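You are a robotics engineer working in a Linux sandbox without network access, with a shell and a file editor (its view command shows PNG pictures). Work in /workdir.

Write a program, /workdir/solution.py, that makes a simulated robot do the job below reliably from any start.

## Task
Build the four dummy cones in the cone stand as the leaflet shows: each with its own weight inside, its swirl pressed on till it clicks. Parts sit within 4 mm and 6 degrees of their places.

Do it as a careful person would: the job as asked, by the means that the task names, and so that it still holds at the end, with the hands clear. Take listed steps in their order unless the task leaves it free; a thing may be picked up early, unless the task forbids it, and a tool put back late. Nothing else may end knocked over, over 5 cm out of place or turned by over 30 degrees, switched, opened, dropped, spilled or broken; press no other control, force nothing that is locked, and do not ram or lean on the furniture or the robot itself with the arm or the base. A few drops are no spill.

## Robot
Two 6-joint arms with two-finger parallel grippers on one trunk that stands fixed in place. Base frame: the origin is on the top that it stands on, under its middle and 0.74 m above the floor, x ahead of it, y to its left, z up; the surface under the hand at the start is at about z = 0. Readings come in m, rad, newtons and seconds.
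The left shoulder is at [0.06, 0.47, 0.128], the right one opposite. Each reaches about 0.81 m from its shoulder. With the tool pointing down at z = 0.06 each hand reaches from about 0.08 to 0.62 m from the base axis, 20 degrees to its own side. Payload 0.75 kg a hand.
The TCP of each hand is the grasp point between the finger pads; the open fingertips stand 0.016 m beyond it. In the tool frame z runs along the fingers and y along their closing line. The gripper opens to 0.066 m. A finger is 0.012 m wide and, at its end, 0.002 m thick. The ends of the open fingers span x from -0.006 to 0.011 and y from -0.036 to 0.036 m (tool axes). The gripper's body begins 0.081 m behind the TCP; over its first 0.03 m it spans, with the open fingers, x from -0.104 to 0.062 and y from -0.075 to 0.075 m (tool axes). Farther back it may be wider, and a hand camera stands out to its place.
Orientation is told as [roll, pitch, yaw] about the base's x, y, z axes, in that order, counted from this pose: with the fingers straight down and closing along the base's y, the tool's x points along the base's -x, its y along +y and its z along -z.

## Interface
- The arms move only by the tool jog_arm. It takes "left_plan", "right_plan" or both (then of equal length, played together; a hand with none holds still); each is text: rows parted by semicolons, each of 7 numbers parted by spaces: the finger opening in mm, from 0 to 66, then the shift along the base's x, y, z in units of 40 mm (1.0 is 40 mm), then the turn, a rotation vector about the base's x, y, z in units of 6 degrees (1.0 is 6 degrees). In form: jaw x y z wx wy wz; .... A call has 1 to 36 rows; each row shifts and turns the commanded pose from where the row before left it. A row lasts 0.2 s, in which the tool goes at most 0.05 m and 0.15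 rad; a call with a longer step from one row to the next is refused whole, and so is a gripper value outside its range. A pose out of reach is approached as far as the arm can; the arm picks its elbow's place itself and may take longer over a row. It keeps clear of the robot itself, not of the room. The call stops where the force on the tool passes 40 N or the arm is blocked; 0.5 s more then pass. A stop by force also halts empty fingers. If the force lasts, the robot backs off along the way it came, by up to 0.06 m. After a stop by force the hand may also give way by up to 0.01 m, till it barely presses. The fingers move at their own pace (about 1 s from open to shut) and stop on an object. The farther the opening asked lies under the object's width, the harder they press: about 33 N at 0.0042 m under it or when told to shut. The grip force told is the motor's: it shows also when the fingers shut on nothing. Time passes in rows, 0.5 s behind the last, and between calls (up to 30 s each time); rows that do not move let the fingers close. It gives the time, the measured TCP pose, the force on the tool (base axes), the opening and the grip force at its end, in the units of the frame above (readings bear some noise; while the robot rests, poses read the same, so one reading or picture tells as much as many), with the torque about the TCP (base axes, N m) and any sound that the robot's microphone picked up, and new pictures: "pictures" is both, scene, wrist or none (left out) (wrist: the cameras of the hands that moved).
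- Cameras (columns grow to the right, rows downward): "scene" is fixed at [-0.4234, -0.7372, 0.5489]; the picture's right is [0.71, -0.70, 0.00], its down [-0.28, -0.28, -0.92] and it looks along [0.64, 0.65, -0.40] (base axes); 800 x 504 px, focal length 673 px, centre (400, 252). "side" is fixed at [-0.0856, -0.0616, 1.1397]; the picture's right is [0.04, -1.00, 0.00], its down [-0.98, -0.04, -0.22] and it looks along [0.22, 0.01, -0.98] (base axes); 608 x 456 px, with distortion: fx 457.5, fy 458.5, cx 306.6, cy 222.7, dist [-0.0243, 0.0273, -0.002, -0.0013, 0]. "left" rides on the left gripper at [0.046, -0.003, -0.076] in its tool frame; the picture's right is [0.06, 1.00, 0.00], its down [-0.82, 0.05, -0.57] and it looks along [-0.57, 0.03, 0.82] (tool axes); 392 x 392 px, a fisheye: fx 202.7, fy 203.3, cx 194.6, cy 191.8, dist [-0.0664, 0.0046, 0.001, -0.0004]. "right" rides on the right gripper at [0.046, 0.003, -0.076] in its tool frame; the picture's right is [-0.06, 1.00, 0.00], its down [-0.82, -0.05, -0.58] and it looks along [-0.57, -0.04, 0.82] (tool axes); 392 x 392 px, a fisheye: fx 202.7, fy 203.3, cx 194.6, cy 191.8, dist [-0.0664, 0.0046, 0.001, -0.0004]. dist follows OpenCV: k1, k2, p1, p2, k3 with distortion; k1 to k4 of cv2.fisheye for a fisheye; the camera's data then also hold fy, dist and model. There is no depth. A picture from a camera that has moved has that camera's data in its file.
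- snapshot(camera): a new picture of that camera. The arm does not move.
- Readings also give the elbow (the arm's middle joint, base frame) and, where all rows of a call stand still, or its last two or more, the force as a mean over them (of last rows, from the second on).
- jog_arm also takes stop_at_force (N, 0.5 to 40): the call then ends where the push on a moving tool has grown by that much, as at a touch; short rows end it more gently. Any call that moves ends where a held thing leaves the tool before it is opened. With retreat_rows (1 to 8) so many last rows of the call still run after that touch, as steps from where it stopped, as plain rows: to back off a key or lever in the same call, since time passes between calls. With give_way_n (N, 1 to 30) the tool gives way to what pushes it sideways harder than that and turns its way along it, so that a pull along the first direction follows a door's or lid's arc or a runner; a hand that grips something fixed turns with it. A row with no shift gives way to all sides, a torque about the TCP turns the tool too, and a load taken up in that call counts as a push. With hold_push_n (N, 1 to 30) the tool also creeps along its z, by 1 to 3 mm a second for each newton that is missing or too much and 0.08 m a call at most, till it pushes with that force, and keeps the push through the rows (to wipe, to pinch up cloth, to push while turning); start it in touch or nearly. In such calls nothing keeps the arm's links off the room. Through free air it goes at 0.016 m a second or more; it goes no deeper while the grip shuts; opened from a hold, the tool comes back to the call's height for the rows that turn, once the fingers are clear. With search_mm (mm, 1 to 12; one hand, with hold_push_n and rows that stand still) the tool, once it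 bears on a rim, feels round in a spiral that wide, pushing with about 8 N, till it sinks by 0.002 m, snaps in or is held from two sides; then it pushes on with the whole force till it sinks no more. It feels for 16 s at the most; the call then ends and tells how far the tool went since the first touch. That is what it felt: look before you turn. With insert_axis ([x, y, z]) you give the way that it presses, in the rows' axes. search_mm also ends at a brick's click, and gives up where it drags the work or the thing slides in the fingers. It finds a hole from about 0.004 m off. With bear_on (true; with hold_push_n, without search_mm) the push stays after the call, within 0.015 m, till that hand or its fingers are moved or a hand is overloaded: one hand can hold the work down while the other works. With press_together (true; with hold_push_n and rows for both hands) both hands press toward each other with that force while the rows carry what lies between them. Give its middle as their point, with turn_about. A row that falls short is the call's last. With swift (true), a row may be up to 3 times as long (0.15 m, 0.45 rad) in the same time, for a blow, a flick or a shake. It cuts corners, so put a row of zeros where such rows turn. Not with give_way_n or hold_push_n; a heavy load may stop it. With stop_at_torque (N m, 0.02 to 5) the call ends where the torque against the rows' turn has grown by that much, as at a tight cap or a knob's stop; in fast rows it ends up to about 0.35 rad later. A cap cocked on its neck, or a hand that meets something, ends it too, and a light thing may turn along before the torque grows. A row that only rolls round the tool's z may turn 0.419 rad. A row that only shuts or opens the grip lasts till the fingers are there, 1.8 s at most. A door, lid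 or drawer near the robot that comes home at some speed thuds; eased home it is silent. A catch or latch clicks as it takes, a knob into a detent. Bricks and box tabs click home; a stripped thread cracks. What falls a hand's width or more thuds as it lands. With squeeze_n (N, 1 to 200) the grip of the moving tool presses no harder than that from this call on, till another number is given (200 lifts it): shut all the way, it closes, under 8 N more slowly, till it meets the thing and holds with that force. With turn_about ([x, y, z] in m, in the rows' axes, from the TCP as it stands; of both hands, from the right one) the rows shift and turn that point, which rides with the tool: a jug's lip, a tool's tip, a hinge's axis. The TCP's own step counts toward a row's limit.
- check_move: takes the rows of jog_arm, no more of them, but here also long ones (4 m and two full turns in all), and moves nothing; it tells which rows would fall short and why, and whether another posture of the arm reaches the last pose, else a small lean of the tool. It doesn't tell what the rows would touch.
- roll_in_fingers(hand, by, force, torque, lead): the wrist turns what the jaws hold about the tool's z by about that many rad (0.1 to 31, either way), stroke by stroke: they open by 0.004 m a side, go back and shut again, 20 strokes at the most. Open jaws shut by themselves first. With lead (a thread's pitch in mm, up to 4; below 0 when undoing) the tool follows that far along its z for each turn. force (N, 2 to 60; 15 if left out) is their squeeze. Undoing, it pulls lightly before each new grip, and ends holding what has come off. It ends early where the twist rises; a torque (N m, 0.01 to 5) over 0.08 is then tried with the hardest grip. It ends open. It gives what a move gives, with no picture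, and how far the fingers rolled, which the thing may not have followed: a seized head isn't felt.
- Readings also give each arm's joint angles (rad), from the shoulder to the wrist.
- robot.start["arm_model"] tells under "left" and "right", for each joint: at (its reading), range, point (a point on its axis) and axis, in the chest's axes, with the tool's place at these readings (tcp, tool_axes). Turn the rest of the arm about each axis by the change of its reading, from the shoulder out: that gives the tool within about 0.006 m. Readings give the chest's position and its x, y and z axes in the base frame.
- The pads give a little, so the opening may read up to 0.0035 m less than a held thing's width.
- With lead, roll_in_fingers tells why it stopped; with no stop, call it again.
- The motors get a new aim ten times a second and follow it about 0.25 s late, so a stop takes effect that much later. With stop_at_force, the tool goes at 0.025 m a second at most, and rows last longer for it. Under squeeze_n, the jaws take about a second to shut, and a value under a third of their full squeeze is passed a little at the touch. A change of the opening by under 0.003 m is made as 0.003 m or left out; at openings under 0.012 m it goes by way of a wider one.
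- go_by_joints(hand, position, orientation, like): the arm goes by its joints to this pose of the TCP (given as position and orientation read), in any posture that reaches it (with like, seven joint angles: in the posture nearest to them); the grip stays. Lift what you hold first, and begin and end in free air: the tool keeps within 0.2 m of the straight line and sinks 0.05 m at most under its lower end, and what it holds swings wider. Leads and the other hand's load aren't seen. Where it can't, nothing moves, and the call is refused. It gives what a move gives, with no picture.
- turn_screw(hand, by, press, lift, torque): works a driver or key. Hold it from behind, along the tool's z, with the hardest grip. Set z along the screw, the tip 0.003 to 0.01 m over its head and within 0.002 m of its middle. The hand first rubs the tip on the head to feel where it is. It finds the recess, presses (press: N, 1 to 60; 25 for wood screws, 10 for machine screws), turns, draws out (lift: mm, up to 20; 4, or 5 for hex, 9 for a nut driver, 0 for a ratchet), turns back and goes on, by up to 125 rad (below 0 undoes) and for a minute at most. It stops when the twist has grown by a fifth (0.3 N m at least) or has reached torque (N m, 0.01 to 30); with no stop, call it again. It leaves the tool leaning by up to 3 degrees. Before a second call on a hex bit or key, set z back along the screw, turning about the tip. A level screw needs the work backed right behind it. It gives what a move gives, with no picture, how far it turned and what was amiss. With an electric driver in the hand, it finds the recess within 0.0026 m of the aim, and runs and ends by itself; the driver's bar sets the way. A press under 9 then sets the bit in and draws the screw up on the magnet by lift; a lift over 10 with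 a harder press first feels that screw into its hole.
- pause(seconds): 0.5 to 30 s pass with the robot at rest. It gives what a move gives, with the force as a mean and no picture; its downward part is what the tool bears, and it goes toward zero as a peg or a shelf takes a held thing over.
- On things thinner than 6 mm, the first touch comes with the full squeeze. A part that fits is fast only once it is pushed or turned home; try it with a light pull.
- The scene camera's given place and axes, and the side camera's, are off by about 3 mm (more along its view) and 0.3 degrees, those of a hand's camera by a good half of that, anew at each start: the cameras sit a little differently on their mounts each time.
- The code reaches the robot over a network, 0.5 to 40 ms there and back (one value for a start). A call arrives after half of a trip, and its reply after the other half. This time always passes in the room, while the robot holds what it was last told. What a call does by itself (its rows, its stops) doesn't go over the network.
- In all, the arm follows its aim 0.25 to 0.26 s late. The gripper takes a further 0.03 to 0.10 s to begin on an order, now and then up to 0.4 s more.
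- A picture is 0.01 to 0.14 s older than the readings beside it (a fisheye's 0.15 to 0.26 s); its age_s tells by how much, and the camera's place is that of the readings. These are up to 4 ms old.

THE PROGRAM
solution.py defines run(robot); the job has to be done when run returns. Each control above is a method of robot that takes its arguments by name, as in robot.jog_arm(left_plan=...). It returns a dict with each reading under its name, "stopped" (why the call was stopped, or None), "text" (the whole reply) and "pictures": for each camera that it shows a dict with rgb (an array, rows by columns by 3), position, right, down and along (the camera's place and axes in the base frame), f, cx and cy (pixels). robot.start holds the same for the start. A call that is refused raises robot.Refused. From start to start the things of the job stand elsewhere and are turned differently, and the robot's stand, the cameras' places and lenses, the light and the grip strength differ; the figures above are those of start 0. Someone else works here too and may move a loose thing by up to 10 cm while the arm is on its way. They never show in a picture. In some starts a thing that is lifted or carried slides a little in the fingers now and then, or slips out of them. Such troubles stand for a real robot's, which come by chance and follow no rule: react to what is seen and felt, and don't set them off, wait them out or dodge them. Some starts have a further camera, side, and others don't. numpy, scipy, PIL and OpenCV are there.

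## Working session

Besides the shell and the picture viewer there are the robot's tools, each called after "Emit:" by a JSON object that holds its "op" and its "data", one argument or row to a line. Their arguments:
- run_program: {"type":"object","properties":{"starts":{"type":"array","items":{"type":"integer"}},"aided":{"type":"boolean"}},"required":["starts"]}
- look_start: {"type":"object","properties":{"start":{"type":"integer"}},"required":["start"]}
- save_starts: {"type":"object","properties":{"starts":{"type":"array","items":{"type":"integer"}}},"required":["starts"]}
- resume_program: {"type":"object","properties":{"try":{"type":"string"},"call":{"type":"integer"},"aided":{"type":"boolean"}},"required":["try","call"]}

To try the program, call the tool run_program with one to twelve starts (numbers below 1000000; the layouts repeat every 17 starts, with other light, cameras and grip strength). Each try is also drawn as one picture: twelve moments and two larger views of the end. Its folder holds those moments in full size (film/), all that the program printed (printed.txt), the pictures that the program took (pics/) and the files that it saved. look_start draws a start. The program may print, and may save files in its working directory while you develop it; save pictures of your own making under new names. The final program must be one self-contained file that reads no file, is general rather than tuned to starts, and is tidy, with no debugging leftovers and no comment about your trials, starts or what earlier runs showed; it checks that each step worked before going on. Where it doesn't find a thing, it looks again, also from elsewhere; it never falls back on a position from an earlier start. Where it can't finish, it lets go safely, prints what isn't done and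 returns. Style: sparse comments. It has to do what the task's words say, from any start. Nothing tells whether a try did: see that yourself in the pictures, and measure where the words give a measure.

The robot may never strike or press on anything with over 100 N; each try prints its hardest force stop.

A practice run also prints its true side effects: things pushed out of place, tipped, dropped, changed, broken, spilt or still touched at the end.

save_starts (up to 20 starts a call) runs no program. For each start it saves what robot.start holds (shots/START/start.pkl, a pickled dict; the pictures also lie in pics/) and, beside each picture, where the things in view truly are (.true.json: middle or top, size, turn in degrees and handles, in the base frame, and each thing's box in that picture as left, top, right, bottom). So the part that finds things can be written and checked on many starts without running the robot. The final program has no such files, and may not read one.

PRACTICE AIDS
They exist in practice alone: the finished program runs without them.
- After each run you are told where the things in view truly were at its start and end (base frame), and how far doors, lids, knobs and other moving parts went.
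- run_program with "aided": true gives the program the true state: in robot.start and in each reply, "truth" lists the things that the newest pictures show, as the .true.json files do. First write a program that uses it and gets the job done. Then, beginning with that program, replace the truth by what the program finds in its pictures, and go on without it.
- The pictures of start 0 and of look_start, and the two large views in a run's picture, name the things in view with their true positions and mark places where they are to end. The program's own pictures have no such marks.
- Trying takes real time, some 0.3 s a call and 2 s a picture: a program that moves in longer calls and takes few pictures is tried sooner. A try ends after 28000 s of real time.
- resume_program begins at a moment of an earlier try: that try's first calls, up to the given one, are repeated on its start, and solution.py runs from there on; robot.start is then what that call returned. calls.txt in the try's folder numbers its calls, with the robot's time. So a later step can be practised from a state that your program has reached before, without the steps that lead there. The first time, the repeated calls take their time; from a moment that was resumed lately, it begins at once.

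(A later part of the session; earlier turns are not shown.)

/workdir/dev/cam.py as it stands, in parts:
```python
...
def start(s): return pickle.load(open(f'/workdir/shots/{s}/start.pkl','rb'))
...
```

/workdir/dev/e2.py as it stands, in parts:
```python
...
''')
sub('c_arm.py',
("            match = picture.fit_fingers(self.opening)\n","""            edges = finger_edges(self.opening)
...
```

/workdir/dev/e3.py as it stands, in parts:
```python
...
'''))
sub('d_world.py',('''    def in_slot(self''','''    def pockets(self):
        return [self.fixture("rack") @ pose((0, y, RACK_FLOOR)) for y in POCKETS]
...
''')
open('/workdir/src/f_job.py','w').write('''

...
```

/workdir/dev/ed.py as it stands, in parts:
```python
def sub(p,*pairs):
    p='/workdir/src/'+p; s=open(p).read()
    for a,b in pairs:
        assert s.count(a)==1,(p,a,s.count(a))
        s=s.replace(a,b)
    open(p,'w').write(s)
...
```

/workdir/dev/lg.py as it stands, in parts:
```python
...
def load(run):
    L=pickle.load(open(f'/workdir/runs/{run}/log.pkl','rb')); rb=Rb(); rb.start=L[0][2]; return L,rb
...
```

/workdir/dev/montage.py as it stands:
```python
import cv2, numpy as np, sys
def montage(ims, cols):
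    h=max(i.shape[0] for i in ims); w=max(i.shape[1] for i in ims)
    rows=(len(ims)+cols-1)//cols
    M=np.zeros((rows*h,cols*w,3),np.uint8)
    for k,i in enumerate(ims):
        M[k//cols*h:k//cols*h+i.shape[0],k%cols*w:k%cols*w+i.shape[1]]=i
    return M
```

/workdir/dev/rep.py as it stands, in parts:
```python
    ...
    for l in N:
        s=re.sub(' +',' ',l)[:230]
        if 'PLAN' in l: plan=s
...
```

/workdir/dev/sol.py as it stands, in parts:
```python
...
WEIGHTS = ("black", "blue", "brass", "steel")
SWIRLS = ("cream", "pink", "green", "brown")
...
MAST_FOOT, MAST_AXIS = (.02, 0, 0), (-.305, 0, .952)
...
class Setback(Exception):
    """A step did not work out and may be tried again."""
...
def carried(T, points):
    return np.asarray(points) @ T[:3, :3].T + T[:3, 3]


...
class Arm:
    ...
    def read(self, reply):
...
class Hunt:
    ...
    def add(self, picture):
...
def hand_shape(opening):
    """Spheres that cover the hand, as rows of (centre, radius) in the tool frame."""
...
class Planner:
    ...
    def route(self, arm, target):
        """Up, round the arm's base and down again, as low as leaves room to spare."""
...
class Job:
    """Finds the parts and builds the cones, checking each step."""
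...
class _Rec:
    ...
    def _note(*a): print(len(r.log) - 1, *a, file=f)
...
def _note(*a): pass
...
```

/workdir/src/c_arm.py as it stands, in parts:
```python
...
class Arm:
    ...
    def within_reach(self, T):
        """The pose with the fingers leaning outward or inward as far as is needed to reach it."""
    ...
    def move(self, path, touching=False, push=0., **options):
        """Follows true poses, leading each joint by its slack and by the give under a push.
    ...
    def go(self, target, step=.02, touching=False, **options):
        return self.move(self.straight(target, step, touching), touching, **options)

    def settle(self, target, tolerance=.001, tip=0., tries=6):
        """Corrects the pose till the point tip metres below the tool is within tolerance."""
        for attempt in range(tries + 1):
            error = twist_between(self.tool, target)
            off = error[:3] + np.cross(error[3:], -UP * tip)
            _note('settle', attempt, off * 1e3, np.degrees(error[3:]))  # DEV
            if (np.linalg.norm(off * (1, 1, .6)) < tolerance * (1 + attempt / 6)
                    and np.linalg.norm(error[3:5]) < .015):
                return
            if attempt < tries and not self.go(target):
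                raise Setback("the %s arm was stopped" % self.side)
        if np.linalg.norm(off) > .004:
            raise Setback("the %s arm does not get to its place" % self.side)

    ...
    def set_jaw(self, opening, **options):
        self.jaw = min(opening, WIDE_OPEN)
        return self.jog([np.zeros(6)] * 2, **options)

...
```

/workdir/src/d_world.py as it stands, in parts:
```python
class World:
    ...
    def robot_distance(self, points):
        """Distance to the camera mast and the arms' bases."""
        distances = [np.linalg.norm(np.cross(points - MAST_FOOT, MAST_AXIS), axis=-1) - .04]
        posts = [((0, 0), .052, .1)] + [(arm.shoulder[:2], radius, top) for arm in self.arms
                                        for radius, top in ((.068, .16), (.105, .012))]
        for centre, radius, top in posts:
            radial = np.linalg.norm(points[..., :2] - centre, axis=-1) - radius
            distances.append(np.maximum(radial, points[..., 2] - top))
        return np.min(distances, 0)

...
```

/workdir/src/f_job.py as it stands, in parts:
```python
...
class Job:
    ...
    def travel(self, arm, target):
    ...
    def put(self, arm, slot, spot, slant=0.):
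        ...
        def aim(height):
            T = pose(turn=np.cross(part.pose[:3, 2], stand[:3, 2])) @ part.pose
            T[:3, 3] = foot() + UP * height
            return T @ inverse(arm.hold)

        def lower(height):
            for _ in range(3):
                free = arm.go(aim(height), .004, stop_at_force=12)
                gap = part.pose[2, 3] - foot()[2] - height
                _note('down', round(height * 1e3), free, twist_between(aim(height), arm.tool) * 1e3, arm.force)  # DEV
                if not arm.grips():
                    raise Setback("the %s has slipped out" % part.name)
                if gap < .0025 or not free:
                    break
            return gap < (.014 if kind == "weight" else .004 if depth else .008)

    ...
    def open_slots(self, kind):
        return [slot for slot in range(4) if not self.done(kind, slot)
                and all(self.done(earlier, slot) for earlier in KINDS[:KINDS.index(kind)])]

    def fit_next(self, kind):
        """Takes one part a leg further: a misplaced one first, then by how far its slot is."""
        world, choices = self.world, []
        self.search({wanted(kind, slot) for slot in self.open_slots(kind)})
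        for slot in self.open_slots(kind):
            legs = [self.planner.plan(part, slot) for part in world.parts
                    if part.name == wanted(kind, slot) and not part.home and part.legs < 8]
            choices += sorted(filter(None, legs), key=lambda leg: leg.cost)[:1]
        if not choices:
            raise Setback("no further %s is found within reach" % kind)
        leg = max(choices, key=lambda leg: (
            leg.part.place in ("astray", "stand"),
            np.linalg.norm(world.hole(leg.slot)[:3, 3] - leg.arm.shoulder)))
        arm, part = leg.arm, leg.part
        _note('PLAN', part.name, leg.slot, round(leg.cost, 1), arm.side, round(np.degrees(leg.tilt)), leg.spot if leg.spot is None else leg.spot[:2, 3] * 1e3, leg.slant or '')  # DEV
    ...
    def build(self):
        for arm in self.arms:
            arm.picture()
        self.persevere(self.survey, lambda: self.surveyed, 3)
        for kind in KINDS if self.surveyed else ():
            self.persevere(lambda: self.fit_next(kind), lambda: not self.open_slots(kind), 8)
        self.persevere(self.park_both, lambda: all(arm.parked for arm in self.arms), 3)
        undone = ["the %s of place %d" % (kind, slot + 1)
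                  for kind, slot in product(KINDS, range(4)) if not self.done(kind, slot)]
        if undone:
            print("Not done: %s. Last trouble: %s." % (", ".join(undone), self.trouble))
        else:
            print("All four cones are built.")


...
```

```bash
cd /workdir/dev && cat > t17.py <<'E'
from lg import *
np.set_printoptions(precision=3)
L,rb=load('017_start32'); J=Job(rb); W=J.world
for i in list(range(88,130)):
    n,k,r,d=L[i]
    if n!='jog_arm': continue
    side='left' if 'left_plan' in k else 'right'
    a=J.arms[side=='right']; a.read(r); S=hand_shape(a.opening); H=carried(a.reading,S[:,:3]); D=W.robot_distance(H)-S[:,3]; j=D.argmin()
    if D[j]<.03 or r['stopped']: print(i,side,a.reading[:3,3],'z',a.reading[:3,2],'y',a.reading[:3,1],'%.3f'%D[j],S[j],H[j],'body' in r['text'],[ (x['centre']) for x in r.get('truth') or [] if 'cone' in x['name'] and x['centre'][0]<.15])
E
python3 t17.py; f(){ awk -v a=$2 -v b=$3 '$1>=a && $1<=b' ../runs/$1/notes.txt | grep -v "route\|leaflet\|track" | sed 's/  */ /g' | cut -c1-150; echo; }; f 017_start32 87 150 | grep -v "settle\|seat\|like"
```

```text
89 right [ 0.118 -0.026  0.078] z [-0.517  0.355 -0.779] y [-0.836 -0.017  0.548] 0.029 [-0.001  0.036  0.017  0.   ] [ 0.079 -0.019  0.085] False [[0.072, 0.007, 0.023]]
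90 right [ 0.102 -0.024  0.067] z [-0.512  0.326 -0.795] y [-0.844 -0.018  0.536] 0.014 [-0.001  0.036  0.017  0.   ] [ 0.064 -0.017  0.072] False [[0.072, 0.007, 0.023]]
91 right [ 0.088 -0.024  0.043] z [-0.513  0.325 -0.794] y [-0.842 -0.014  0.539] 0.000 [-0.001  0.036  0.017  0.   ] [ 0.049 -0.017  0.048] True [[0.072, 0.007, 0.023]]
92 right [ 0.088 -0.025  0.115] z [-0.518  0.307 -0.799] y [-0.84  -0.003  0.543] 0.016 [0.009 0.033 0.017 0.   ] [ 0.05  -0.029  0.116] False [[0.072, 0.006, 0.023]]
93 right [ 0.115 -0.023  0.086] z [-0.497  0.402 -0.769] y [-0.842 -0.011  0.539] 0.026 [-0.001  0.036  0.017  0.   ] [ 0.076 -0.015  0.092] False [[0.072, 0.006, 0.023]]
94 right [ 0.103 -0.024  0.065] z [-0.498  0.413 -0.762] y [-0.842 -0.019  0.54 ] 0.015 [-0.001  0.036  0.017  0.   ] [ 0.064 -0.017  0.071] False [[0.072, 0.006, 0.023]]
95 right [ 0.089 -0.017  0.059] z [-0.491  0.444 -0.75 ] y [-0.851 -0.063  0.521] -0.000 [-0.001  0.036  0.017  0.   ] [ 0.051 -0.01   0.065] True [[0.072, 0.006, 0.023]]
96 right [ 0.087 -0.026  0.101] z [-0.502  0.402 -0.766] y [-0.837 -0.002  0.548] 0.004 [0.009 0.036 0.017 0.   ] [ 0.046 -0.028  0.104] False [[0.072, 0.006, 0.023]]
100 left [ 0.111 -0.017  0.07 ] z [-0.538  0.32  -0.78 ] y [ 0.823 -0.002 -0.569] 0.021 [-0.001 -0.036  0.017  0.   ] [ 0.072 -0.013  0.076] False [[0.072, 0.006, 0.023]]
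101 left [ 0.091 -0.017  0.043] z [-0.535  0.302 -0.789] y [ 0.825 -0.01  -0.564] 0.002 [-0.001 -0.035  0.017  0.   ] [ 0.052 -0.012  0.049] False [[0.072, 0.006, 0.023]]
102 left [ 0.087 -0.019  0.044] z [-0.531  0.327 -0.782] y [ 0.825 -0.01  -0.565] -0.002 [ 0.004 -0.036  0.017  0.   ] [ 0.049 -0.009  0.052] True [[0.072, 0.006, 0.023]]
103 left [ 0.088 -0.021  0.119] z [-0.527  0.351 -0.774] y [ 0.827  0.002 -0.562] 0.024 [-0.001 -0.033  0.017  0.   ] [ 0.051 -0.016  0.124] False [[0.081, -0.004, 0.023]]
106 right [ 0.115 -0.035  0.08 ] z [-0.512  0.34  -0.789] y [ 0.84   0.006 -0.542] 0.029 [ 0.009 -0.036  0.017  0.   ] [ 0.078 -0.021  0.088] False [[0.081, -0.004, 0.023]]
107 right [ 0.115 -0.035  0.123] z [-0.512  0.344 -0.787] y [ 0.84   0.008 -0.543] 0.030 [-0.001 -0.036  0.017  0.   ] [ 0.076 -0.031  0.128] False [[0.081, -0.004, 0.023]]
108 right [ 0.086 -0.004  0.166] z [ 0.04  -0.055 -0.998] y [-0.998  0.044 -0.042] 0.021 [ 0.015  0.065 -0.082  0.012] [ 0.017 -0.011  0.246] False [[0.081, -0.004, 0.023]]
111 right [ 0.113 -0.043  0.082] z [-0.375  0.446 -0.813] y [-0.832  0.224  0.507] 0.029 [0.009 0.036 0.017 0.   ] [ 0.074 -0.035  0.084] False [[0.081, -0.004, 0.023]]
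112 right [ 0.101 -0.041  0.067] z [-0.383  0.445 -0.809] y [-0.832  0.215  0.512] 0.018 [0.004 0.036 0.017 0.   ] [ 0.063 -0.029  0.07 ] False [[0.081, -0.004, 0.023]]
113 right [ 0.086 -0.036  0.043] z [-0.383  0.451 -0.806] y [-0.831  0.212  0.513] 0.002 [0.004 0.036 0.017 0.   ] [ 0.048 -0.024  0.046] True [[0.081, -0.004, 0.023]]
114 right [ 0.087 -0.039  0.114] z [-0.378  0.442 -0.813] y [-0.829  0.229  0.51 ] 0.014 [0.009 0.033 0.017 0.   ] [ 0.049 -0.031  0.114] False [[0.089, -0.004, 0.023]]
116 right [ 0.114 -0.04   0.067] z [-0.471  0.26  -0.843] y [-0.837  0.17   0.52 ] 0.030 [-0.001  0.036  0.017  0.   ] [ 0.077 -0.028  0.071] False [[0.089, -0.004, 0.023]]
117 right [ 0.105 -0.028  0.063] z [-0.466  0.296 -0.834] y [-0.844  0.132  0.519] 0.017 [-0.001  0.036  0.017  0.   ] [ 0.067 -0.017  0.068] False [[0.089, -0.004, 0.023]]
118 right [ 0.107 -0.028  0.121] z [-0.466  0.288 -0.836] y [-0.843  0.142  0.519] 0.022 [0.009 0.033 0.017 0.   ] [ 0.069 -0.027  0.122] False [[0.089, -0.004, 0.023]]
119 right [ 0.111 -0.036  0.098] z [-0.194  0.477 -0.857] y [-0.954  0.11   0.277] 0.023 [-0.004  0.044  0.     0.   ] [ 0.07  -0.027  0.112] False [[0.089, -0.004, 0.023]]
120 right [ 0.104 -0.037  0.07 ] z [-0.206  0.468 -0.859] y [-0.95   0.113  0.29 ] 0.016 [-0.007  0.052 -0.018  0.   ] [ 0.059 -0.033  0.104] False [[0.089, -0.004, 0.023]]
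121 right [ 0.089 -0.036  0.033] z [-0.205  0.475 -0.856] y [-0.95   0.114  0.291] 0.003 [-0.007  0.052 -0.018  0.   ] [ 0.045 -0.033  0.067] False [[0.089, -0.004, 0.023]]
122 right [ 0.088 -0.035  0.034] z [-0.212  0.484 -0.849] y [-0.949  0.107  0.297] 0.002 [-0.007  0.052 -0.018  0.   ] [ 0.044 -0.031  0.068] False [[0.089, -0.004, 0.023]]
123 right [ 0.089 -0.034  0.034] z [-0.214  0.486 -0.848] y [-0.95   0.101  0.297] 0.008 [-0.007  0.046 -0.018  0.   ] [ 0.051 -0.032  0.066] False [[0.09, -0.004, 0.023]]
124 right [ 0.089 -0.036  0.064] z [-0.214  0.481 -0.85 ] y [-0.949  0.104  0.298] 0.009 [-0.007  0.046 -0.018  0.   ] [ 0.051 -0.034  0.096] False [[0.089, -0.005, 0.054]]
87 lead cone [98.7 42. 66. ] 2.868
87 locate cone [79.5 8.1 22.6] lean 81 share 0.97 n 210 fill 1.00 gap -1.3
87 lead cone [98.7 12. 66. ] 2.868
87 NOTE found cone astray None [79.5 8.1 22.6] 81
87 PLAN cone 3 15.5 right -55 [ 420. -360.] 
89 refit 0.99
89 sight cone [79.2 7.7 23. ] [ 0. 99.] 78
91 SETBACK the fingers met something beside the cone [None, None]
92 PLAN cone 3 15.4 right -50 [ 360. -280.] 
93 refit 0.99
93 sight cone [79.3 7.6 23.1] [ 0. 99.] 79
95 SETBACK the fingers met something beside the cone [None, None]
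96 PLAN cone 3 16.2 left 60 [440. 440.] 
99 refit 0.92
99 sight cone [80. 7.8 23.8] [ 0. 92.] 78
101 refit 0.89
101 sight cone [79.6 7.5 22.9] [ 0. 89.] 80
102 SETBACK the left arm was stopped [None, None]
103 PLAN cone 3 17.0 right 55 [ 480. -440.] 
106 refit 0.15
106 SETBACK the cone is not where it was [None, None]
110 lead cone [86.8 0. 22. ] 2.956
110 locate cone [88.1 -3.6 23.6] lean 78 share 0.94 n 334 fill 1.00 gap 0.5
110 lead cone [ 68.8 -24. 22. ] 2.956
110 NOTE found cone astray None [88.1 -3.6 23.6] 78
110 PLAN cone 3 12.5 right -55 [ 420. -360.] 
111 refit 0.97
111 sight cone [88.2 -2.8 23.3] [ 0. 97.] 78
113 SETBACK the fingers met something beside the cone [None, None]
114 PLAN cone 3 13.6 right -65 [ 420. -360.] -0.17
115 refit 0.45
115 sight cone [96.8 -3.4 23.7] [ 0. 99.] 78
117 SETBACK the fingers met something beside the cone [None, "stopped in row 8 (right hand): the force on the tool changed by as much as was asked; th
118 PLAN cone 3 9.8 right -50 [ 360. -280.] 
119 refit 0.99
119 sight cone [97.1 -3.5 23.5] [ 0. 99.] 78
121 refit 0.99
121 sight cone [96.8 -3.5 23.8] [ 0. 99.] 79
123 grip 0.0527
123 inhand 0.97
123 hold [ -0.7 -0.3 0.6 -0.1 -10.8 -0.1] 0.0527 True
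124 put cost 2.19948092264395
128 down -1 True [0.1 0.2 1.5 2.4 0.5 0. ] [ 3.9 -0.2 7.8]
130 PLAN cone 3 1.0 right 0 None 
131 sight cone [ 359.2 -280.1 37.7] [97. 97.] 0
134 sight cone [ 359.1 -280. 37.8] [98. 89.] 0
135 grip 0.0527
135 inhand 0.93
135 hold [ 0.1 -0.3 -0.2 1.2 -1.5 0. ] 0.0527 True
136 put cost 0.00010275114126001412
140 down 28 True [-0.8 0.2 0.6 -0.9 -1.1 -0. ] [1.2 1.5 1.4]
141 down 1 True [ 1.3 -0.7 0.1 2.1 6.8 0. ] [0.3 0.7 3. ]
143 placed cone 3 0.97 [ 0.6 -0.4 -0.1 4.5 -0.2 -0. ]
143 PLAN blue 1 0.2 right 10 None 
144 refit 0.79
144 sight blue [212.2 40.1 43.5] [ 0. 79.] 1
147 refit 0.7
147 sight blue [212.6 41.1 43.5] [ 0. 70.] 0
150 grip 0.0166
150 inhand 0.81
150 hold [ -0.1 -0.3 -1.1 1.2 -23.1 -0.2] 0.0166 True
```

View /workdir/runs/017_start32/film.png

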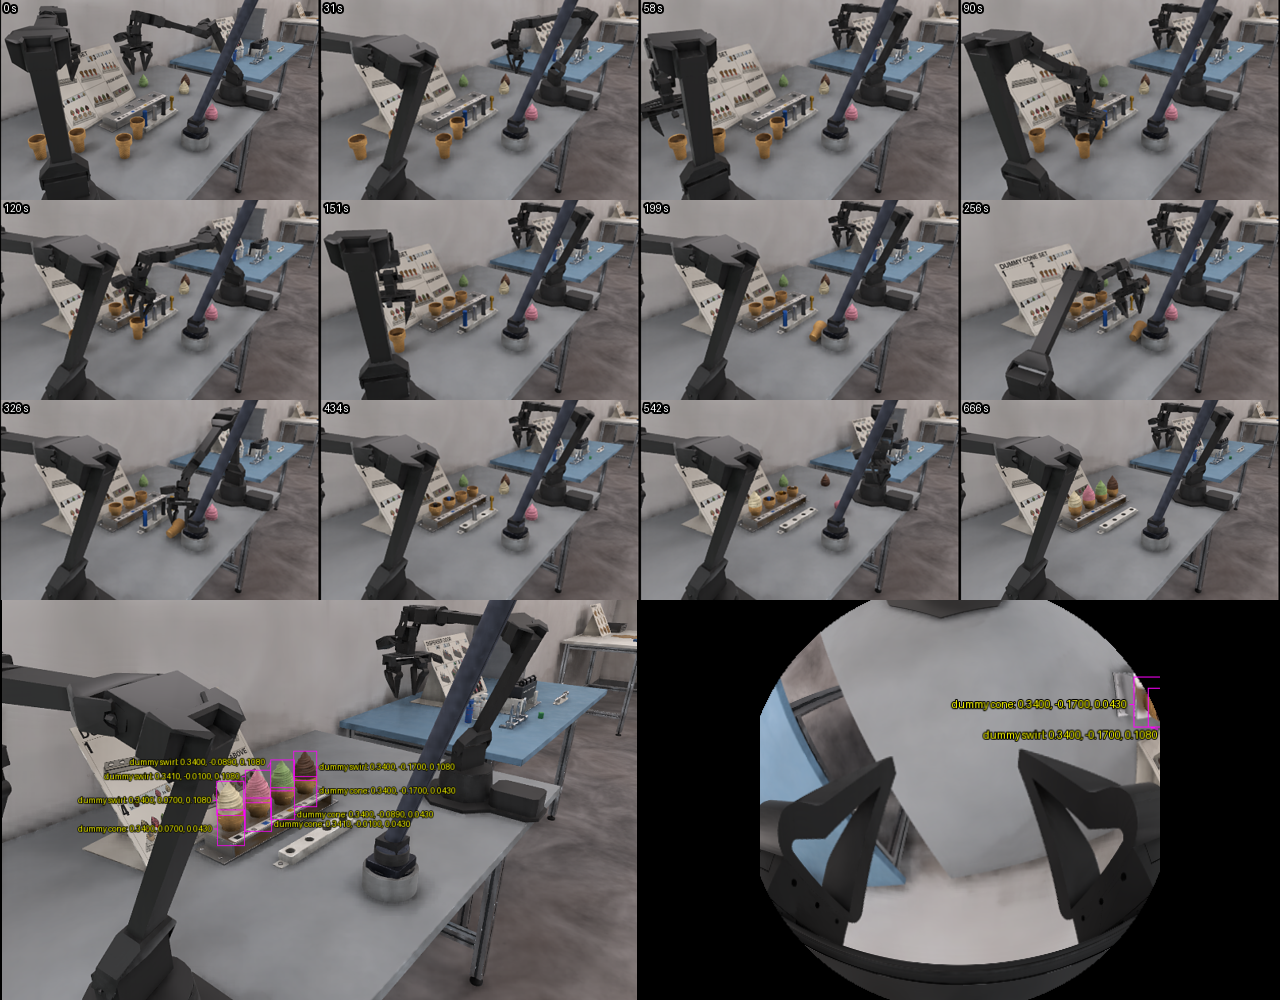

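```bash
cd /workdir/dev && python3 - <<'E'
from ed import *
sub('d_world.py',('''        distances = [np.linalg.norm(np.cross(points - MAST_FOOT, MAST_AXIS), axis=-1) - .04]
        posts = [((0, 0), .052, .1)] + [(arm.shoulder[:2], radius, top) for arm in self.arms
                                        for radius, top in ((.068, .16), (.105, .012))]
''','''        mast = np.linalg.norm(np.cross(points - MAST_FOOT, MAST_AXIS), axis=-1) - .04
        distances = [np.maximum(mast, .11 - points[..., 2])]
        posts = [((0, 0), .056, .05), ((0, 0), .046, .11)]
        for arm in self.arms:
            posts += [(arm.shoulder[:2], .068, .16), (arm.shoulder[:2], .105, .012)]
'''))
sub('c_arm.py',("tip=0., tries=6","tip=0., tries=10"),("(1 + attempt / 6)","(1 + attempt / 8)"))
sub('f_job.py',("                free = arm.go(aim(height), .004, stop_at_force=12)\n","                arm.go(aim(height), .004, stop_at_force=16)\n"),
("round(height * 1e3), free,","round(height * 1e3), not arm.reply['stopped'],"),
("if gap < .0025 or not free:","if gap < .0025:"),
("part.legs < 8]","part.legs < 14]"),("not self.open_slots(kind), 8)","not self.open_slots(kind), 16)"))
E
cat > x3.py <<'E'


def run(robot):
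    rng = np.random.default_rng(int(abs(robot.start["pictures"]["scene"]["position"][0]) * 1e7))
    if NOSIDE(rng): del robot.start["pictures"]["side"]
    job = Job(robot); travel = job.travel; seen = set()
    victims = VICTIMS(rng); _note('NOTE victims', victims); n = [0, rng.integers(0, 4)]
    def dropping(arm, target):
        part = arm.held
        if part and part.name == 'cone' and id(part) not in seen: seen.add(id(part)); n[0] += 1
        if not part or part.name not in victims or (part.name == 'cone' and n[0] <= n[1]): return travel(arm, target)
        victims.remove(part.name)
        path = job.planner.route(arm, arm.within_reach(target))
        cut = rng.integers(1, min(len(path), 12) + 1); text = arm.plan_text
        def opened(tw):
            d = text(tw); key = list(d)[0]; R = d[key].split(';')
            d[key] = ';'.join(r if i < cut - 1 else ' '.join(['%d' % min(66, arm.opening * 1e3 + 12)] + r.split()[1:]) for i, r in enumerate(R)); return d
        arm.plan_text = opened; arm.move(path[:cut + 1]); del arm.plan_text
        arm.set_jaw(0); _note('NOTE DROP', part.name, cut, len(path))
        raise Setback('dropped')
    job.travel = dropping
    job.build()
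NOSIDE = lambda rng: rng.random() < .4
VICTIMS = lambda rng: ['cone', WEIGHTS[rng.integers(4)], SWIRLS[rng.integers(4)]]
E
bash build.sh dev/x3.py
```

```text
(no output)
```

Emit:
{"op": "run_program", "data": {
  "starts": [42,43,44,45,46,47],
  "aided": true
}}

```text
start 42: the program ran to its end; ended at 1119 s after 401 calls; force stops 0; side effects: dc swirl on the floor; picture: runs/018_start42/film.png
truly, at the start (base frame, m): dummy cone middle [0.115, 0.324, 0.038], turned 164.0 degrees; ballast weight middle [0.255, 0.02, 0.044], turned -90.0 degrees; dummy cone middle [0.198, 0.301, 0.038], turned -84.0 degrees; ballast weight middle [0.255, 0.14, 0.044], turned -90.0 degrees; dummy cone middle [0.142, 0.154, 0.038], turned -6.0 degrees; ballast weight middle [0.255, -0.04, 0.044], turned -90.0 degrees; dummy cone middle [0.287, 0.315, 0.038], turned 123.0 degrees; ballast weight middle [0.255, 0.08, 0.044], turned -90.0 degrees; dummy swirl middle [0.517, -0.223, 0.035], turned 158.0 degrees; dummy swirl middle [0.128, -0.179, 0.035], turned 108.0 degrees; dummy swirl middle [0.464, 0.105, 0.035], turned 180.0 degrees; dummy swirl middle [0.353, -0.192, 0.035], turned -87.0 degrees
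truly, at the end (base frame, m): dummy cone middle [0.389, 0.09, 0.043], turned 178.0 degrees; ballast weight middle [0.389, 0.17, 0.049], turned 3.0 degrees; dummy cone middle [0.39, -0.069, 0.043], turned -101.0 degrees; ballast weight middle [0.388, 0.09, 0.049], turned -75.0 degrees; dummy cone middle [0.389, 0.17, 0.043], turned -60.0 degrees; dummy cone middle [0.39, 0.009, 0.043], turned 94.0 degrees; dummy swirl middle [0.389, 0.17, 0.108], turned -126.0 degrees; dummy swirl middle [0.39, 0.009, 0.108], turned -90.0 degrees; dummy swirl middle [0.39, -0.069, 0.108], turned -88.0 degrees
Not done: the swirl of place 2. Last trouble: no further swirl is found within reach.

start 43: the program ran to its end; ended at 728 s after 352 calls; force stops 0; side effects: none; picture: runs/018_start43/film.png
truly, at the start (base frame, m): dummy cone middle [0.487, 0.226, 0.038], turned 21.0 degrees; ballast weight middle [0.255, -0.08, 0.044], turned -90.0 degrees; dummy cone middle [0.286, 0.416, 0.038], turned -11.0 degrees; ballast weight middle [0.255, 0.04, 0.044], turned -90.0 degrees; dummy cone middle [0.412, 0.383, 0.038], turned -2.0 degrees; ballast weight middle [0.255, -0.14, 0.044], turned -90.0 degrees; dummy cone middle [0.242, 0.18, 0.038], turned 141.0 degrees; ballast weight middle [0.255, -0.02, 0.044], turned -90.0 degrees; dummy swirl middle [0.079, -0.182, 0.035], turned -115.0 degrees; dummy swirl middle [0.256, -0.349, 0.035], turned 123.0 degrees; dummy swirl middle [0.477, -0.104, 0.035], turned -62.0 degrees; dummy swirl middle [0.388, -0.303, 0.035], turned 2.0 degrees; leaflet middle [0.645, -0.069, 0.133], turned -89.0 degrees
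truly, at the end (base frame, m): dummy cone middle [0.391, -0.009, 0.043], turned -47.0 degrees; ballast weight middle [0.39, 0.069, 0.049], turned -57.0 degrees; dummy cone middle [0.39, -0.17, 0.043], turned -158.0 degrees; ballast weight middle [0.391, -0.009, 0.049], turned -107.0 degrees; dummy cone middle [0.39, 0.069, 0.043], turned -31.0 degrees; ballast weight middle [0.39, -0.09, 0.049], turned 12.0 degrees; dummy cone middle [0.39, -0.09, 0.043], turned 94.0 degrees; ballast weight middle [0.39, -0.17, 0.049], turned -104.0 degrees; dummy swirl middle [0.39, 0.069, 0.108], turned -70.0 degrees; dummy swirl middle [0.391, -0.009, 0.108], turned 154.0 degrees; dummy swirl middle [0.39, -0.09, 0.108], turned -47.0 degrees; dummy swirl middle [0.39, -0.17, 0.108], turned 14.0 degrees
All four cones are built.

start 44: the program ran to its end; ended at 1086 s after 506 calls; force stops 0; side effects: none; picture: runs/018_start44/film.png
truly, at the start (base frame, m): dummy cone middle [0.302, 0.202, 0.038], turned 20.0 degrees; ballast weight middle [0.255, -0.03, 0.044], turned -90.0 degrees; dummy cone middle [0.487, 0.088, 0.038], turned -91.0 degrees; ballast weight middle [0.255, 0.09, 0.044], turned -90.0 degrees; dummy cone middle [0.536, 0.365, 0.038], turned 129.0 degrees; ballast weight middle [0.255, -0.09, 0.044], turned -90.0 degrees; dummy cone middle [0.38, 0.288, 0.038], turned 105.0 degrees; ballast weight middle [0.255, 0.03, 0.044], turned -90.0 degrees; dummy swirl middle [0.101, -0.055, 0.035], turned 45.0 degrees; dummy swirl middle [0.353, -0.405, 0.035], turned -73.0 degrees; dummy swirl middle [0.568, -0.377, 0.035], turned -163.0 degrees; dummy swirl middle [0.274, -0.256, 0.035], turned -166.0 degrees; leaflet middle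 [0.649, 0.07, 0.133], turned -92.0 degrees
truly, at the end (base frame, m): dummy cone middle [0.389, 0.12, 0.043], turned 21.0 degrees; ballast weight middle [0.389, 0.12, 0.049], turned 129.0 degrees; dummy cone middle [0.389, -0.12, 0.043], turned -104.0 degrees; ballast weight middle [0.39, 0.041, 0.049], turned -91.0 degrees; dummy cone middle [0.542, 0.347, 0.023], turned 153.0 degrees; ballast weight middle [0.389, -0.042, 0.045], turned -90.0 degrees; dummy cone middle [0.39, 0.041, 0.043], turned 77.0 degrees; ballast weight middle [0.389, -0.12, 0.049], turned -120.0 degrees; dummy swirl middle [0.101, -0.055, 0.035], turned 46.0 degrees; dummy swirl middle [0.39, 0.041, 0.108], turned 4.0 degrees; dummy swirl middle [0.388, -0.041, 0.1], turned 50.0 degrees; dummy swirl middle [0.274, -0.256, 0.035], turned -166.0 degrees
Not done: the swirl of place 1, the swirl of place 3, the swirl of place 4. Last trouble: the green is not seen in its place.

start 45: the program ran to its end; ended at 519 s after 240 calls; force stops 1, the hardest at 40 N; side effects: none; picture: runs/018_start45/film.png
truly, at the start (base frame, m): dummy cone middle [0.155, 0.152, 0.038], turned 34.0 degrees; ballast weight middle [0.105, -0.03, 0.044], turned -90.0 degrees; dummy cone middle [-0.019, 0.106, 0.038], turned -112.0 degrees; ballast weight middle [0.105, 0.09, 0.044], turned -90.0 degrees; dummy cone middle [0.374, 0.254, 0.038], turned 29.0 degrees; ballast weight middle [0.105, -0.09, 0.044], turned -90.0 degrees; dummy cone middle [0.323, 0.001, 0.038], turned -37.0 degrees; ballast weight middle [0.105, 0.03, 0.044], turned -90.0 degrees; dummy swirl middle [0.044, -0.181, 0.035], turned -31.0 degrees; dummy swirl middle [0.174, -0.345, 0.035], turned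 -133.0 degrees; dummy swirl middle [0.299, -0.248, 0.035], turned 138.0 degrees; dummy swirl middle [0.135, -0.161, 0.035], turned 4.0 degrees; leaflet middle [0.498, -0.082, 0.133], turned -86.0 degrees
truly, at the end (base frame, m): dummy cone middle [0.24, 0.12, 0.043], turned 147.0 degrees; ballast weight middle [0.24, 0.12, 0.049], turned -56.0 degrees; dummy cone middle [0.24, 0.041, 0.043], turned -128.0 degrees; ballast weight middle [0.24, 0.041, 0.049], turned -62.0 degrees; dummy cone middle [0.24, -0.12, 0.043], turned -16.0 degrees; ballast weight middle [0.168, -0.034, 0.009], turned -176.0 degrees; dummy cone middle [0.24, -0.041, 0.043], turned -37.0 degrees; ballast weight middle [0.24, -0.121, 0.049], turned -120.0 degrees; dummy swirl middle [0.24, 0.12, 0.108], turned -75.0 degrees; dummy swirl middle [0.24, 0.041, 0.108], turned -103.0 degrees; dummy swirl middle [0.299, -0.248, 0.035], turned 138.0 degrees; dummy swirl middle [0.24, -0.12, 0.108], turned -86.0 degrees
Not done: the weight of place 3, the swirl of place 3. Last trouble: no further weight is found within reach.

start 46: the program ran to its end; ended at 690 s after 305 calls; force stops 0; side effects: none; picture: runs/018_start46/film.png
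truly, at the start (base frame, m): dummy cone middle [0.069, 0.307, 0.038], turned -163.0 degrees; ballast weight middle [0.105, 0.02, 0.044], turned -90.0 degrees; dummy cone middle [0.233, 0.319, 0.038], turned -83.0 degrees; ballast weight middle [0.105, 0.14, 0.044], turned -90.0 degrees; dummy cone middle [0.37, 0.259, 0.038], turned -144.0 degrees; ballast weight middle [0.105, -0.04, 0.044], turned -90.0 degrees; dummy cone middle [0.348, 0.367, 0.038], turned 166.0 degrees; ballast weight middle [0.105, 0.08, 0.044], turned -90.0 degrees; dummy swirl middle [0.272, -0.212, 0.035], turned -63.0 degrees; dummy swirl middle [0.267, -0.413, 0.035], turned 155.0 degrees; dummy swirl middle [0.006, -0.322, 0.035], turned -108.0 degrees; dummy swirl middle [0.095, -0.135, 0.035], turned 94.0 degrees
truly, at the end (base frame, m): dummy cone middle [0.24, 0.09, 0.043], turned -129.0 degrees; ballast weight middle [0.24, 0.17, 0.049], turned -59.0 degrees; dummy cone middle [0.239, 0.01, 0.043], turned -116.0 degrees; ballast weight middle [0.239, 0.09, 0.049], turned -74.0 degrees; dummy cone middle [0.241, -0.07, 0.043], turned 171.0 degrees; ballast weight middle [0.239, 0.01, 0.049], turned -55.0 degrees; dummy cone middle [0.24, 0.17, 0.043], turned 146.0 degrees; ballast weight middle [0.24, -0.07, 0.049], turned -121.0 degrees; dummy swirl middle [0.24, 0.17, 0.108], turned -78.0 degrees; dummy swirl middle [0.24, 0.09, 0.108], turned -143.0 degrees; dummy swirl middle [0.239, 0.01, 0.108], turned -141.0 degrees; dummy swirl middle [0.241, -0.07, 0.108], turned 64.0 degrees
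All four cones are built.

start 47: the program ran to its end; ended at 673 s after 311 calls; force stops 1, the hardest at 41 N; side effects: none; picture: runs/018_start47/film.png
truly, at the start (base frame, m): dummy cone middle [0.245, 0.175, 0.038], turned -119.0 degrees; ballast weight middle [0.205, -0.08, 0.044], turned -90.0 degrees; dummy cone middle [0.265, 0.005, 0.038], turned 58.0 degrees; ballast weight middle [0.205, 0.04, 0.044], turned -90.0 degrees; dummy cone middle [0.216, 0.314, 0.038], turned -87.0 degrees; ballast weight middle [0.205, -0.14, 0.044], turned -90.0 degrees; dummy cone middle [0.408, -0.081, 0.038], turned 109.0 degrees; ballast weight middle [0.205, -0.02, 0.044], turned -90.0 degrees; dummy swirl middle [0.103, -0.27, 0.035], turned 85.0 degrees; dummy swirl middle [0.223, -0.287, 0.035], turned -133.0 degrees; dummy swirl middle [0.501, -0.247, 0.035], turned 17.0 degrees; dummy swirl middle [0.423, -0.369, 0.035], turned -143.0 degrees; leaflet middle [0.596, 0.024, 0.133], turned -94.0 degrees
truly, at the end (base frame, m): dummy cone middle [0.34, -0.17, 0.043], turned 160.0 degrees; ballast weight middle [0.34, 0.071, 0.049], turned -3.0 degrees; dummy cone middle [0.34, -0.01, 0.043], turned 45.0 degrees; ballast weight middle [0.34, -0.01, 0.049], turned -106.0 degrees; dummy cone middle [0.34, 0.071, 0.043], turned -117.0 degrees; ballast weight middle [0.34, -0.088, 0.049], turned -90.0 degrees; dummy cone middle [0.34, -0.089, 0.043], turned 125.0 degrees; ballast weight middle [0.339, -0.17, 0.049], turned -120.0 degrees; dummy swirl middle [0.34, 0.071, 0.108], turned 41.0 degrees; dummy swirl middle [0.34, -0.01, 0.108], turned -118.0 degrees; dummy swirl middle [0.34, -0.089, 0.108], turned -14.0 degrees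; dummy swirl middle [0.34, -0.17, 0.108], turned -119.0 degrees
All four cones are built.
```

```bash
cd /workdir && sed -i "s/s=re.sub(' +',' ',l)\[:230\]/s=re.sub(' +',' ',l).replace(' [None, None]','')[:130]/; s/l\[:170\]/l[:110]/" dev/rep.py && python3 dev/rep.py 018 | uniq -f1 -c | cut -c6-
```

```text
 1 == 018_start42 plans 19 push [33, 33, 20] minshare hand 0.66 placed 0.82
 1       0 NOTE victims ['cone', 'black', 'pink']
 1    14 PLAN cone 2 0.4 left 15 None 
 1       21 NOTE DROP cone 3 16
 1       21 RETRY dropped None
 1       21 SETBACK dropped
 1       26 NOTE found cone astray None [107.7 138.4 22.8] 79
 1    88 PLAN brass 2 0.7 left 15 None 
 1       92 hold [ 0.1 0.2 0.6 -1. -49.4 0.2] 0.0169 True
 1    133 PLAN black 0 0.0 left 0 None 
 1       140 NOTE DROP black 5 10
 1       140 RETRY dropped None
 1       140 SETBACK dropped
 1       145 NOTE found black astray None [259.1 27.7 28. ] 88
 1    244 PLAN pink 1 1.6 left 30 None 
 1       253 NOTE DROP pink 4 22
 1       253 RETRY dropped None
 1       253 SETBACK dropped
 1       311 NOTE not found pink
 1    311 PLAN cream 0 0.0 left 0 None 
 1       312 missing cream [180.6 40.7 0.1]
 1       312 SETBACK the cream is not where it was
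 1       370 NOTE not found pink
 1    370 PLAN cream 0 0.0 left 0 None 
14       386 SETBACK no further swirl is found within reach
 1      ! 139 heard: thud
 1 == 018_start43 plans 21 push [27, 20, 27, 33] minshare hand 0.57 placed 0.76
 1       0 NOTE victims ['cone', 'brass', 'pink']
 1    98 PLAN cone 3 2.5 left 0 [180. 40.] 
 1       106 NOTE DROP cone 12 24
 1       106 RETRY dropped None
 1       106 SETBACK dropped
 1       111 NOTE found cone astray None [334.7 262.2 22. ] 79
 1    186 PLAN brass 2 0.0 right 0 None 
 1       197 NOTE DROP brass 2 9
 1       197 RETRY dropped None
 1       197 SETBACK dropped
 1       205 NOTE found brass astray None [ 296.7 -238.9 8.7] 90
 1    205 PLAN brass 2 10.2 right -60 [ 340. -440.] 
 1       208 SETBACK the fingers met something beside the brass [None, "stopped in row 8 (right hand): the force on the tool changed by as 
 1    258 PLAN pink 1 0.3 right 10 None 
 1       268 NOTE DROP pink 4 19
 1       268 RETRY dropped None
 1       268 SETBACK dropped
 1       273 NOTE found pink bench None [ 263.4 -349.7 35. ] 0
 1       (no side camera)
 1      ! 105 heard: thud
 1 == 018_start44 plans 30 push [20] minshare hand 0.73 placed 0.28
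 1       0 NOTE victims ['cone', 'black', 'brown']
 1    24 PLAN cone 1 0.1 left 5 None 
 1       31 NOTE DROP cone 7 18
 1       31 RETRY dropped None
 1       31 SETBACK dropped
 1       39 NOTE found cone stand 2 [386.9 -41.7 42.5] 0
 1    120 PLAN black 0 0.0 left 5 None 
 1       129 NOTE DROP black 3 10
 1       129 RETRY dropped None
 1       129 SETBACK dropped
 1       138 NOTE found black astray None [149.2 -77.6 7.9] 90
 1    203 PLAN green 2 0.1 right 5 None 
 1       217 placed green 2 0.36 [ 0.5 -0.1 -3.1 3.3 -0.4 -0. ]
 1       217 RETRY the green is not seen in its place None
 1       217 SETBACK the green is not seen in its place
 1       221 NOTE found green astray None [385.1 -44.1 100.8] 1
 1    221 PLAN green 2 2.1 right 5 None 
 1       235 placed green 2 0.28 [-0.2 0.9 -1.4 4. -1.2 -0. ]
 1       235 RETRY the green is not seen in its place None
 1       235 SETBACK the green is not seen in its place
 1       239 NOTE found green astray None [385.4 -43.9 100.8] 1
 1    239 PLAN green 2 2.0 right 5 None 
 1       255 placed green 2 0.34 [ 1.5 0.8 -1.2 4. -5.4 -0. ]
 1       255 RETRY the green is not seen in its place None
 1       255 SETBACK the green is not seen in its place
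 1       259 NOTE found green astray None [386. -44. 100.8] 1
 1    259 PLAN green 2 2.0 right 5 None 
 1       273 placed green 2 0.36 [-1. -0.8 -1.8 -3.7 5. -0. ]
 1       273 RETRY the green is not seen in its place None
 1       273 SETBACK the green is not seen in its place
 1       277 NOTE found green astray None [386. -43.9 100.7] 1
 1    277 PLAN green 2 2.0 right 5 None 
 1       292 placed green 2 0.46 [ 0.1 -1.1 -5.5 -2.8 -3.1 0. ]
 1       292 RETRY the green is not seen in its place None
 1       292 SETBACK the green is not seen in its place
 1       296 NOTE found green astray None [386.3 -42.9 100.7] 1
 1    296 PLAN green 2 1.9 right 5 None 
 1       311 placed green 2 0.95 [ 0.8 -1.4 -5.6 -2.2 -6.9 0. ]
 1       311 RETRY the green is not seen in its place None
 1       311 SETBACK the green is not seen in its place
 1       315 NOTE found green astray None [387.3 -42.6 101. ] 1
 1    315 PLAN green 2 2.1 right 5 None 
 1       332 placed green 2 0.93 [-0.4 -0.7 -5.9 -1.6 -1.1 0. ]
 1       332 RETRY the green is not seen in its place None
 1       332 SETBACK the green is not seen in its place
 1       336 NOTE found green astray None [386.4 -42.1 101. ] 1
 1    336 PLAN green 2 1.8 right 5 None 
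 1       350 placed green 2 0.9 [-0.7 -1.1 -6. -3.2 0.6 0. ]
 1       350 RETRY the green is not seen in its place None
 1       350 SETBACK the green is not seen in its place
 1       354 NOTE found green astray None [385.9 -42.5 101. ] 1
 1    354 PLAN green 2 1.8 right 5 None 
 1       369 placed green 2 0.3 [-1.4 -0.4 0.3 -1.5 5. 0. ]
 1       369 RETRY the green is not seen in its place None
 1       369 SETBACK the green is not seen in its place
 1       373 NOTE found green astray None [385.8 -44.5 100.6] 1
 1    373 PLAN green 2 2.1 right 5 None 
 1       388 placed green 2 0.3 [-0.3 -0.4 -0.5 -3.6 -1.5 -0. ]
 1       388 RETRY the green is not seen in its place None
 1       388 SETBACK the green is not seen in its place
 1       392 NOTE found green astray None [386. -44.4 100.8] 1
 1    392 PLAN green 2 1.9 right 5 None 
 1       410 placed green 2 0.96 [-0.2 -0.9 -6. 1.2 3.3 0. ]
 1       410 RETRY the green is not seen in its place None
 1       410 SETBACK the green is not seen in its place
 1       414 NOTE found green astray None [386.7 -42.4 100.9] 0
 1    414 PLAN green 2 1.8 right 5 None 
 1       428 placed green 2 0.31 [-0.3 -0.7 -1.4 -3.5 -0.4 -0. ]
 1       428 RETRY the green is not seen in its place None
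 1       428 SETBACK the green is not seen in its place
 1       432 NOTE found green astray None [385.8 -44.7 100.9] 0
 1    432 PLAN green 2 2.1 right 5 None 
 1       447 placed green 2 0.34 [-0.7 -0.4 -1.2 -0.2 0.6 0. ]
 1       447 RETRY the green is not seen in its place None
 1       447 SETBACK the green is not seen in its place
 1       451 NOTE found green astray None [386.3 -43.6 101.2] 0
 1    451 PLAN green 2 1.9 right 5 None 
 1       466 placed green 2 0.37 [-0.3 -0.8 -1.1 -5.3 -0.7 -0. ]
 1       466 RETRY the green is not seen in its place None
 1       466 SETBACK the green is not seen in its place
 1       470 NOTE found green astray None [386.1 -44.7 101.1] 1
 1    470 PLAN green 2 2.1 right 5 None 
 1       485 placed green 2 0.39 [ 0.4 0.1 -1.6 0.1 -4.7 -0. ]
 1       485 RETRY the green is not seen in its place None
 1       485 SETBACK the green is not seen in its place
 1       489 NOTE found green astray None [386.3 -44.5 101.4] 1
 1    489 PLAN green 2 1.9 right 5 None 
 1       504 placed green 2 0.4 [-0.3 0.8 -2. 3.2 -1.6 -0. ]
 1       504 RETRY the green is not seen in its place None
 1       504 SETBACK the green is not seen in its place
 1      ! 30 heard: thud
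 1 == 018_start45 plans 14 push [33, 27, 20] minshare hand 0.76 placed 0.83
 1       0 NOTE victims ['cone', 'brass', 'green']
 1    41 PLAN cone 1 0.0 left 0 None 
 1       49 NOTE DROP cone 11 11
 1       49 RETRY dropped None
 1       49 SETBACK dropped
 1       54 NOTE found cone astray None [322. -1.7 22.9] 79
 1    68 PLAN cone 0 13.7 left -60 [340. 380.] 
 1       81 SETBACK the left arm was stopped ['stopped in row 1 (left hand): the force on the tool passed its limit at 40 N (the readings a
 1    109 PLAN brass 2 0.0 right 0 None 
 1       120 NOTE DROP brass 5 8
 1       120 RETRY dropped None
 1       120 SETBACK dropped
 1       125 NOTE found brass astray None [173.3 -33.5 7.6] 89
 1    160 PLAN black 0 0.0 left 0 None 
15       174 SETBACK no further weight is found within reach
 1      ! 119 heard: thud
 1 == 018_start46 plans 23 push [27, 33, 20, 27] minshare hand 0.65 placed 0.77
 1       0 NOTE victims ['cone', 'brass', 'pink']
 1    28 PLAN cone 2 0.0 left 0 None 
 1       35 NOTE DROP cone 6 21
 1       35 RETRY dropped None
 1       35 SETBACK dropped
 1       40 NOTE found cone astray None [324.6 377.2 23.4] 79
 1    91 PLAN brass 2 0.0 left 0 None 
 1       98 NOTE DROP brass 5 9
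 1       98 RETRY dropped None
 1       98 SETBACK dropped
 1       103 NOTE found brass astray None [160.6 -81.4 7.1] 88
 1    103 PLAN brass 2 13.9 right 65 [ 420. -340.] 
 1       107 SETBACK the fingers met something beside the brass [None, "stopped in row 6 (right hand): the force on the tool changed by as 
 1    108 PLAN brass 2 15.4 left 65 [420. 340.] 
 1       111 SETBACK the brass needs another grip
 1    112 PLAN brass 2 17.3 right 70 [ 340. -140.] 
 1       117 SETBACK the fingers met something beside the brass [None, "stopped in row 6 (right hand): the force on the tool changed by as 
 1    118 PLAN brass 2 19.2 right 70 [ 340. -140.] 
 1       121 SETBACK the fingers met something beside the brass [None, "stopped in row 6 (right hand): the force on the tool changed by as 
 1    222 PLAN pink 1 0.6 right 15 None 
 1       230 NOTE DROP pink 3 28
 1       230 RETRY dropped None
 1       230 SETBACK dropped
 1       235 NOTE found pink bench None [ 273.9 -414.5 35. ] 0
 1       (no side camera)
 1      ! 34 heard: thud
 1 == 018_start47 plans 21 push [27, 27, 27, 27] minshare hand 0.48 placed 0.85
 1       0 NOTE victims ['cone', 'black', 'cream']
 1    38 PLAN cone 0 0.0 left 0 None 
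 1       40 missing cone [220.1 312.1 -0.2]
 1       40 SETBACK the cone is not where it was
 1    41 PLAN cone 0 0.0 left 0 None 
 1       49 NOTE DROP cone 6 10
 1       49 RETRY dropped None
 1       49 SETBACK dropped
 1       54 NOTE found cone astray None [280.9 171.2 22.5] 81
 1    139 PLAN black 0 0.3 left 10 None 
 1       148 NOTE DROP black 7 10
 1       148 RETRY dropped None
 1       148 SETBACK dropped
 1       153 NOTE found black astray None [241.8 12.8 8.2] 87
 1    153 PLAN black 0 17.0 left 65 [440. 440.] 
 1       155 SETBACK the black needs another grip
 1    156 PLAN black 0 24.5 right 90 [ 440. -440.] 1.57
 1       170 SETBACK the right arm was stopped [None, 'stopped in row 1 (right hand): the force on the tool passed its limit at 41 N (the r
 1    171 PLAN black 0 15.8 left -60 [400. 340.] 
 1       187 hold [ -1.4 0.2 5. -11.2 140.7 -14.4] 0.0166 False
 1    235 PLAN cream 0 1.0 right 20 None 
 1       242 NOTE DROP cream 7 20
 1       242 RETRY dropped None
 1       242 SETBACK dropped
 1       247 NOTE found cream bench None [ 121.2 -225.9 35. ] 0
 1      ! 48 heard: thud
```

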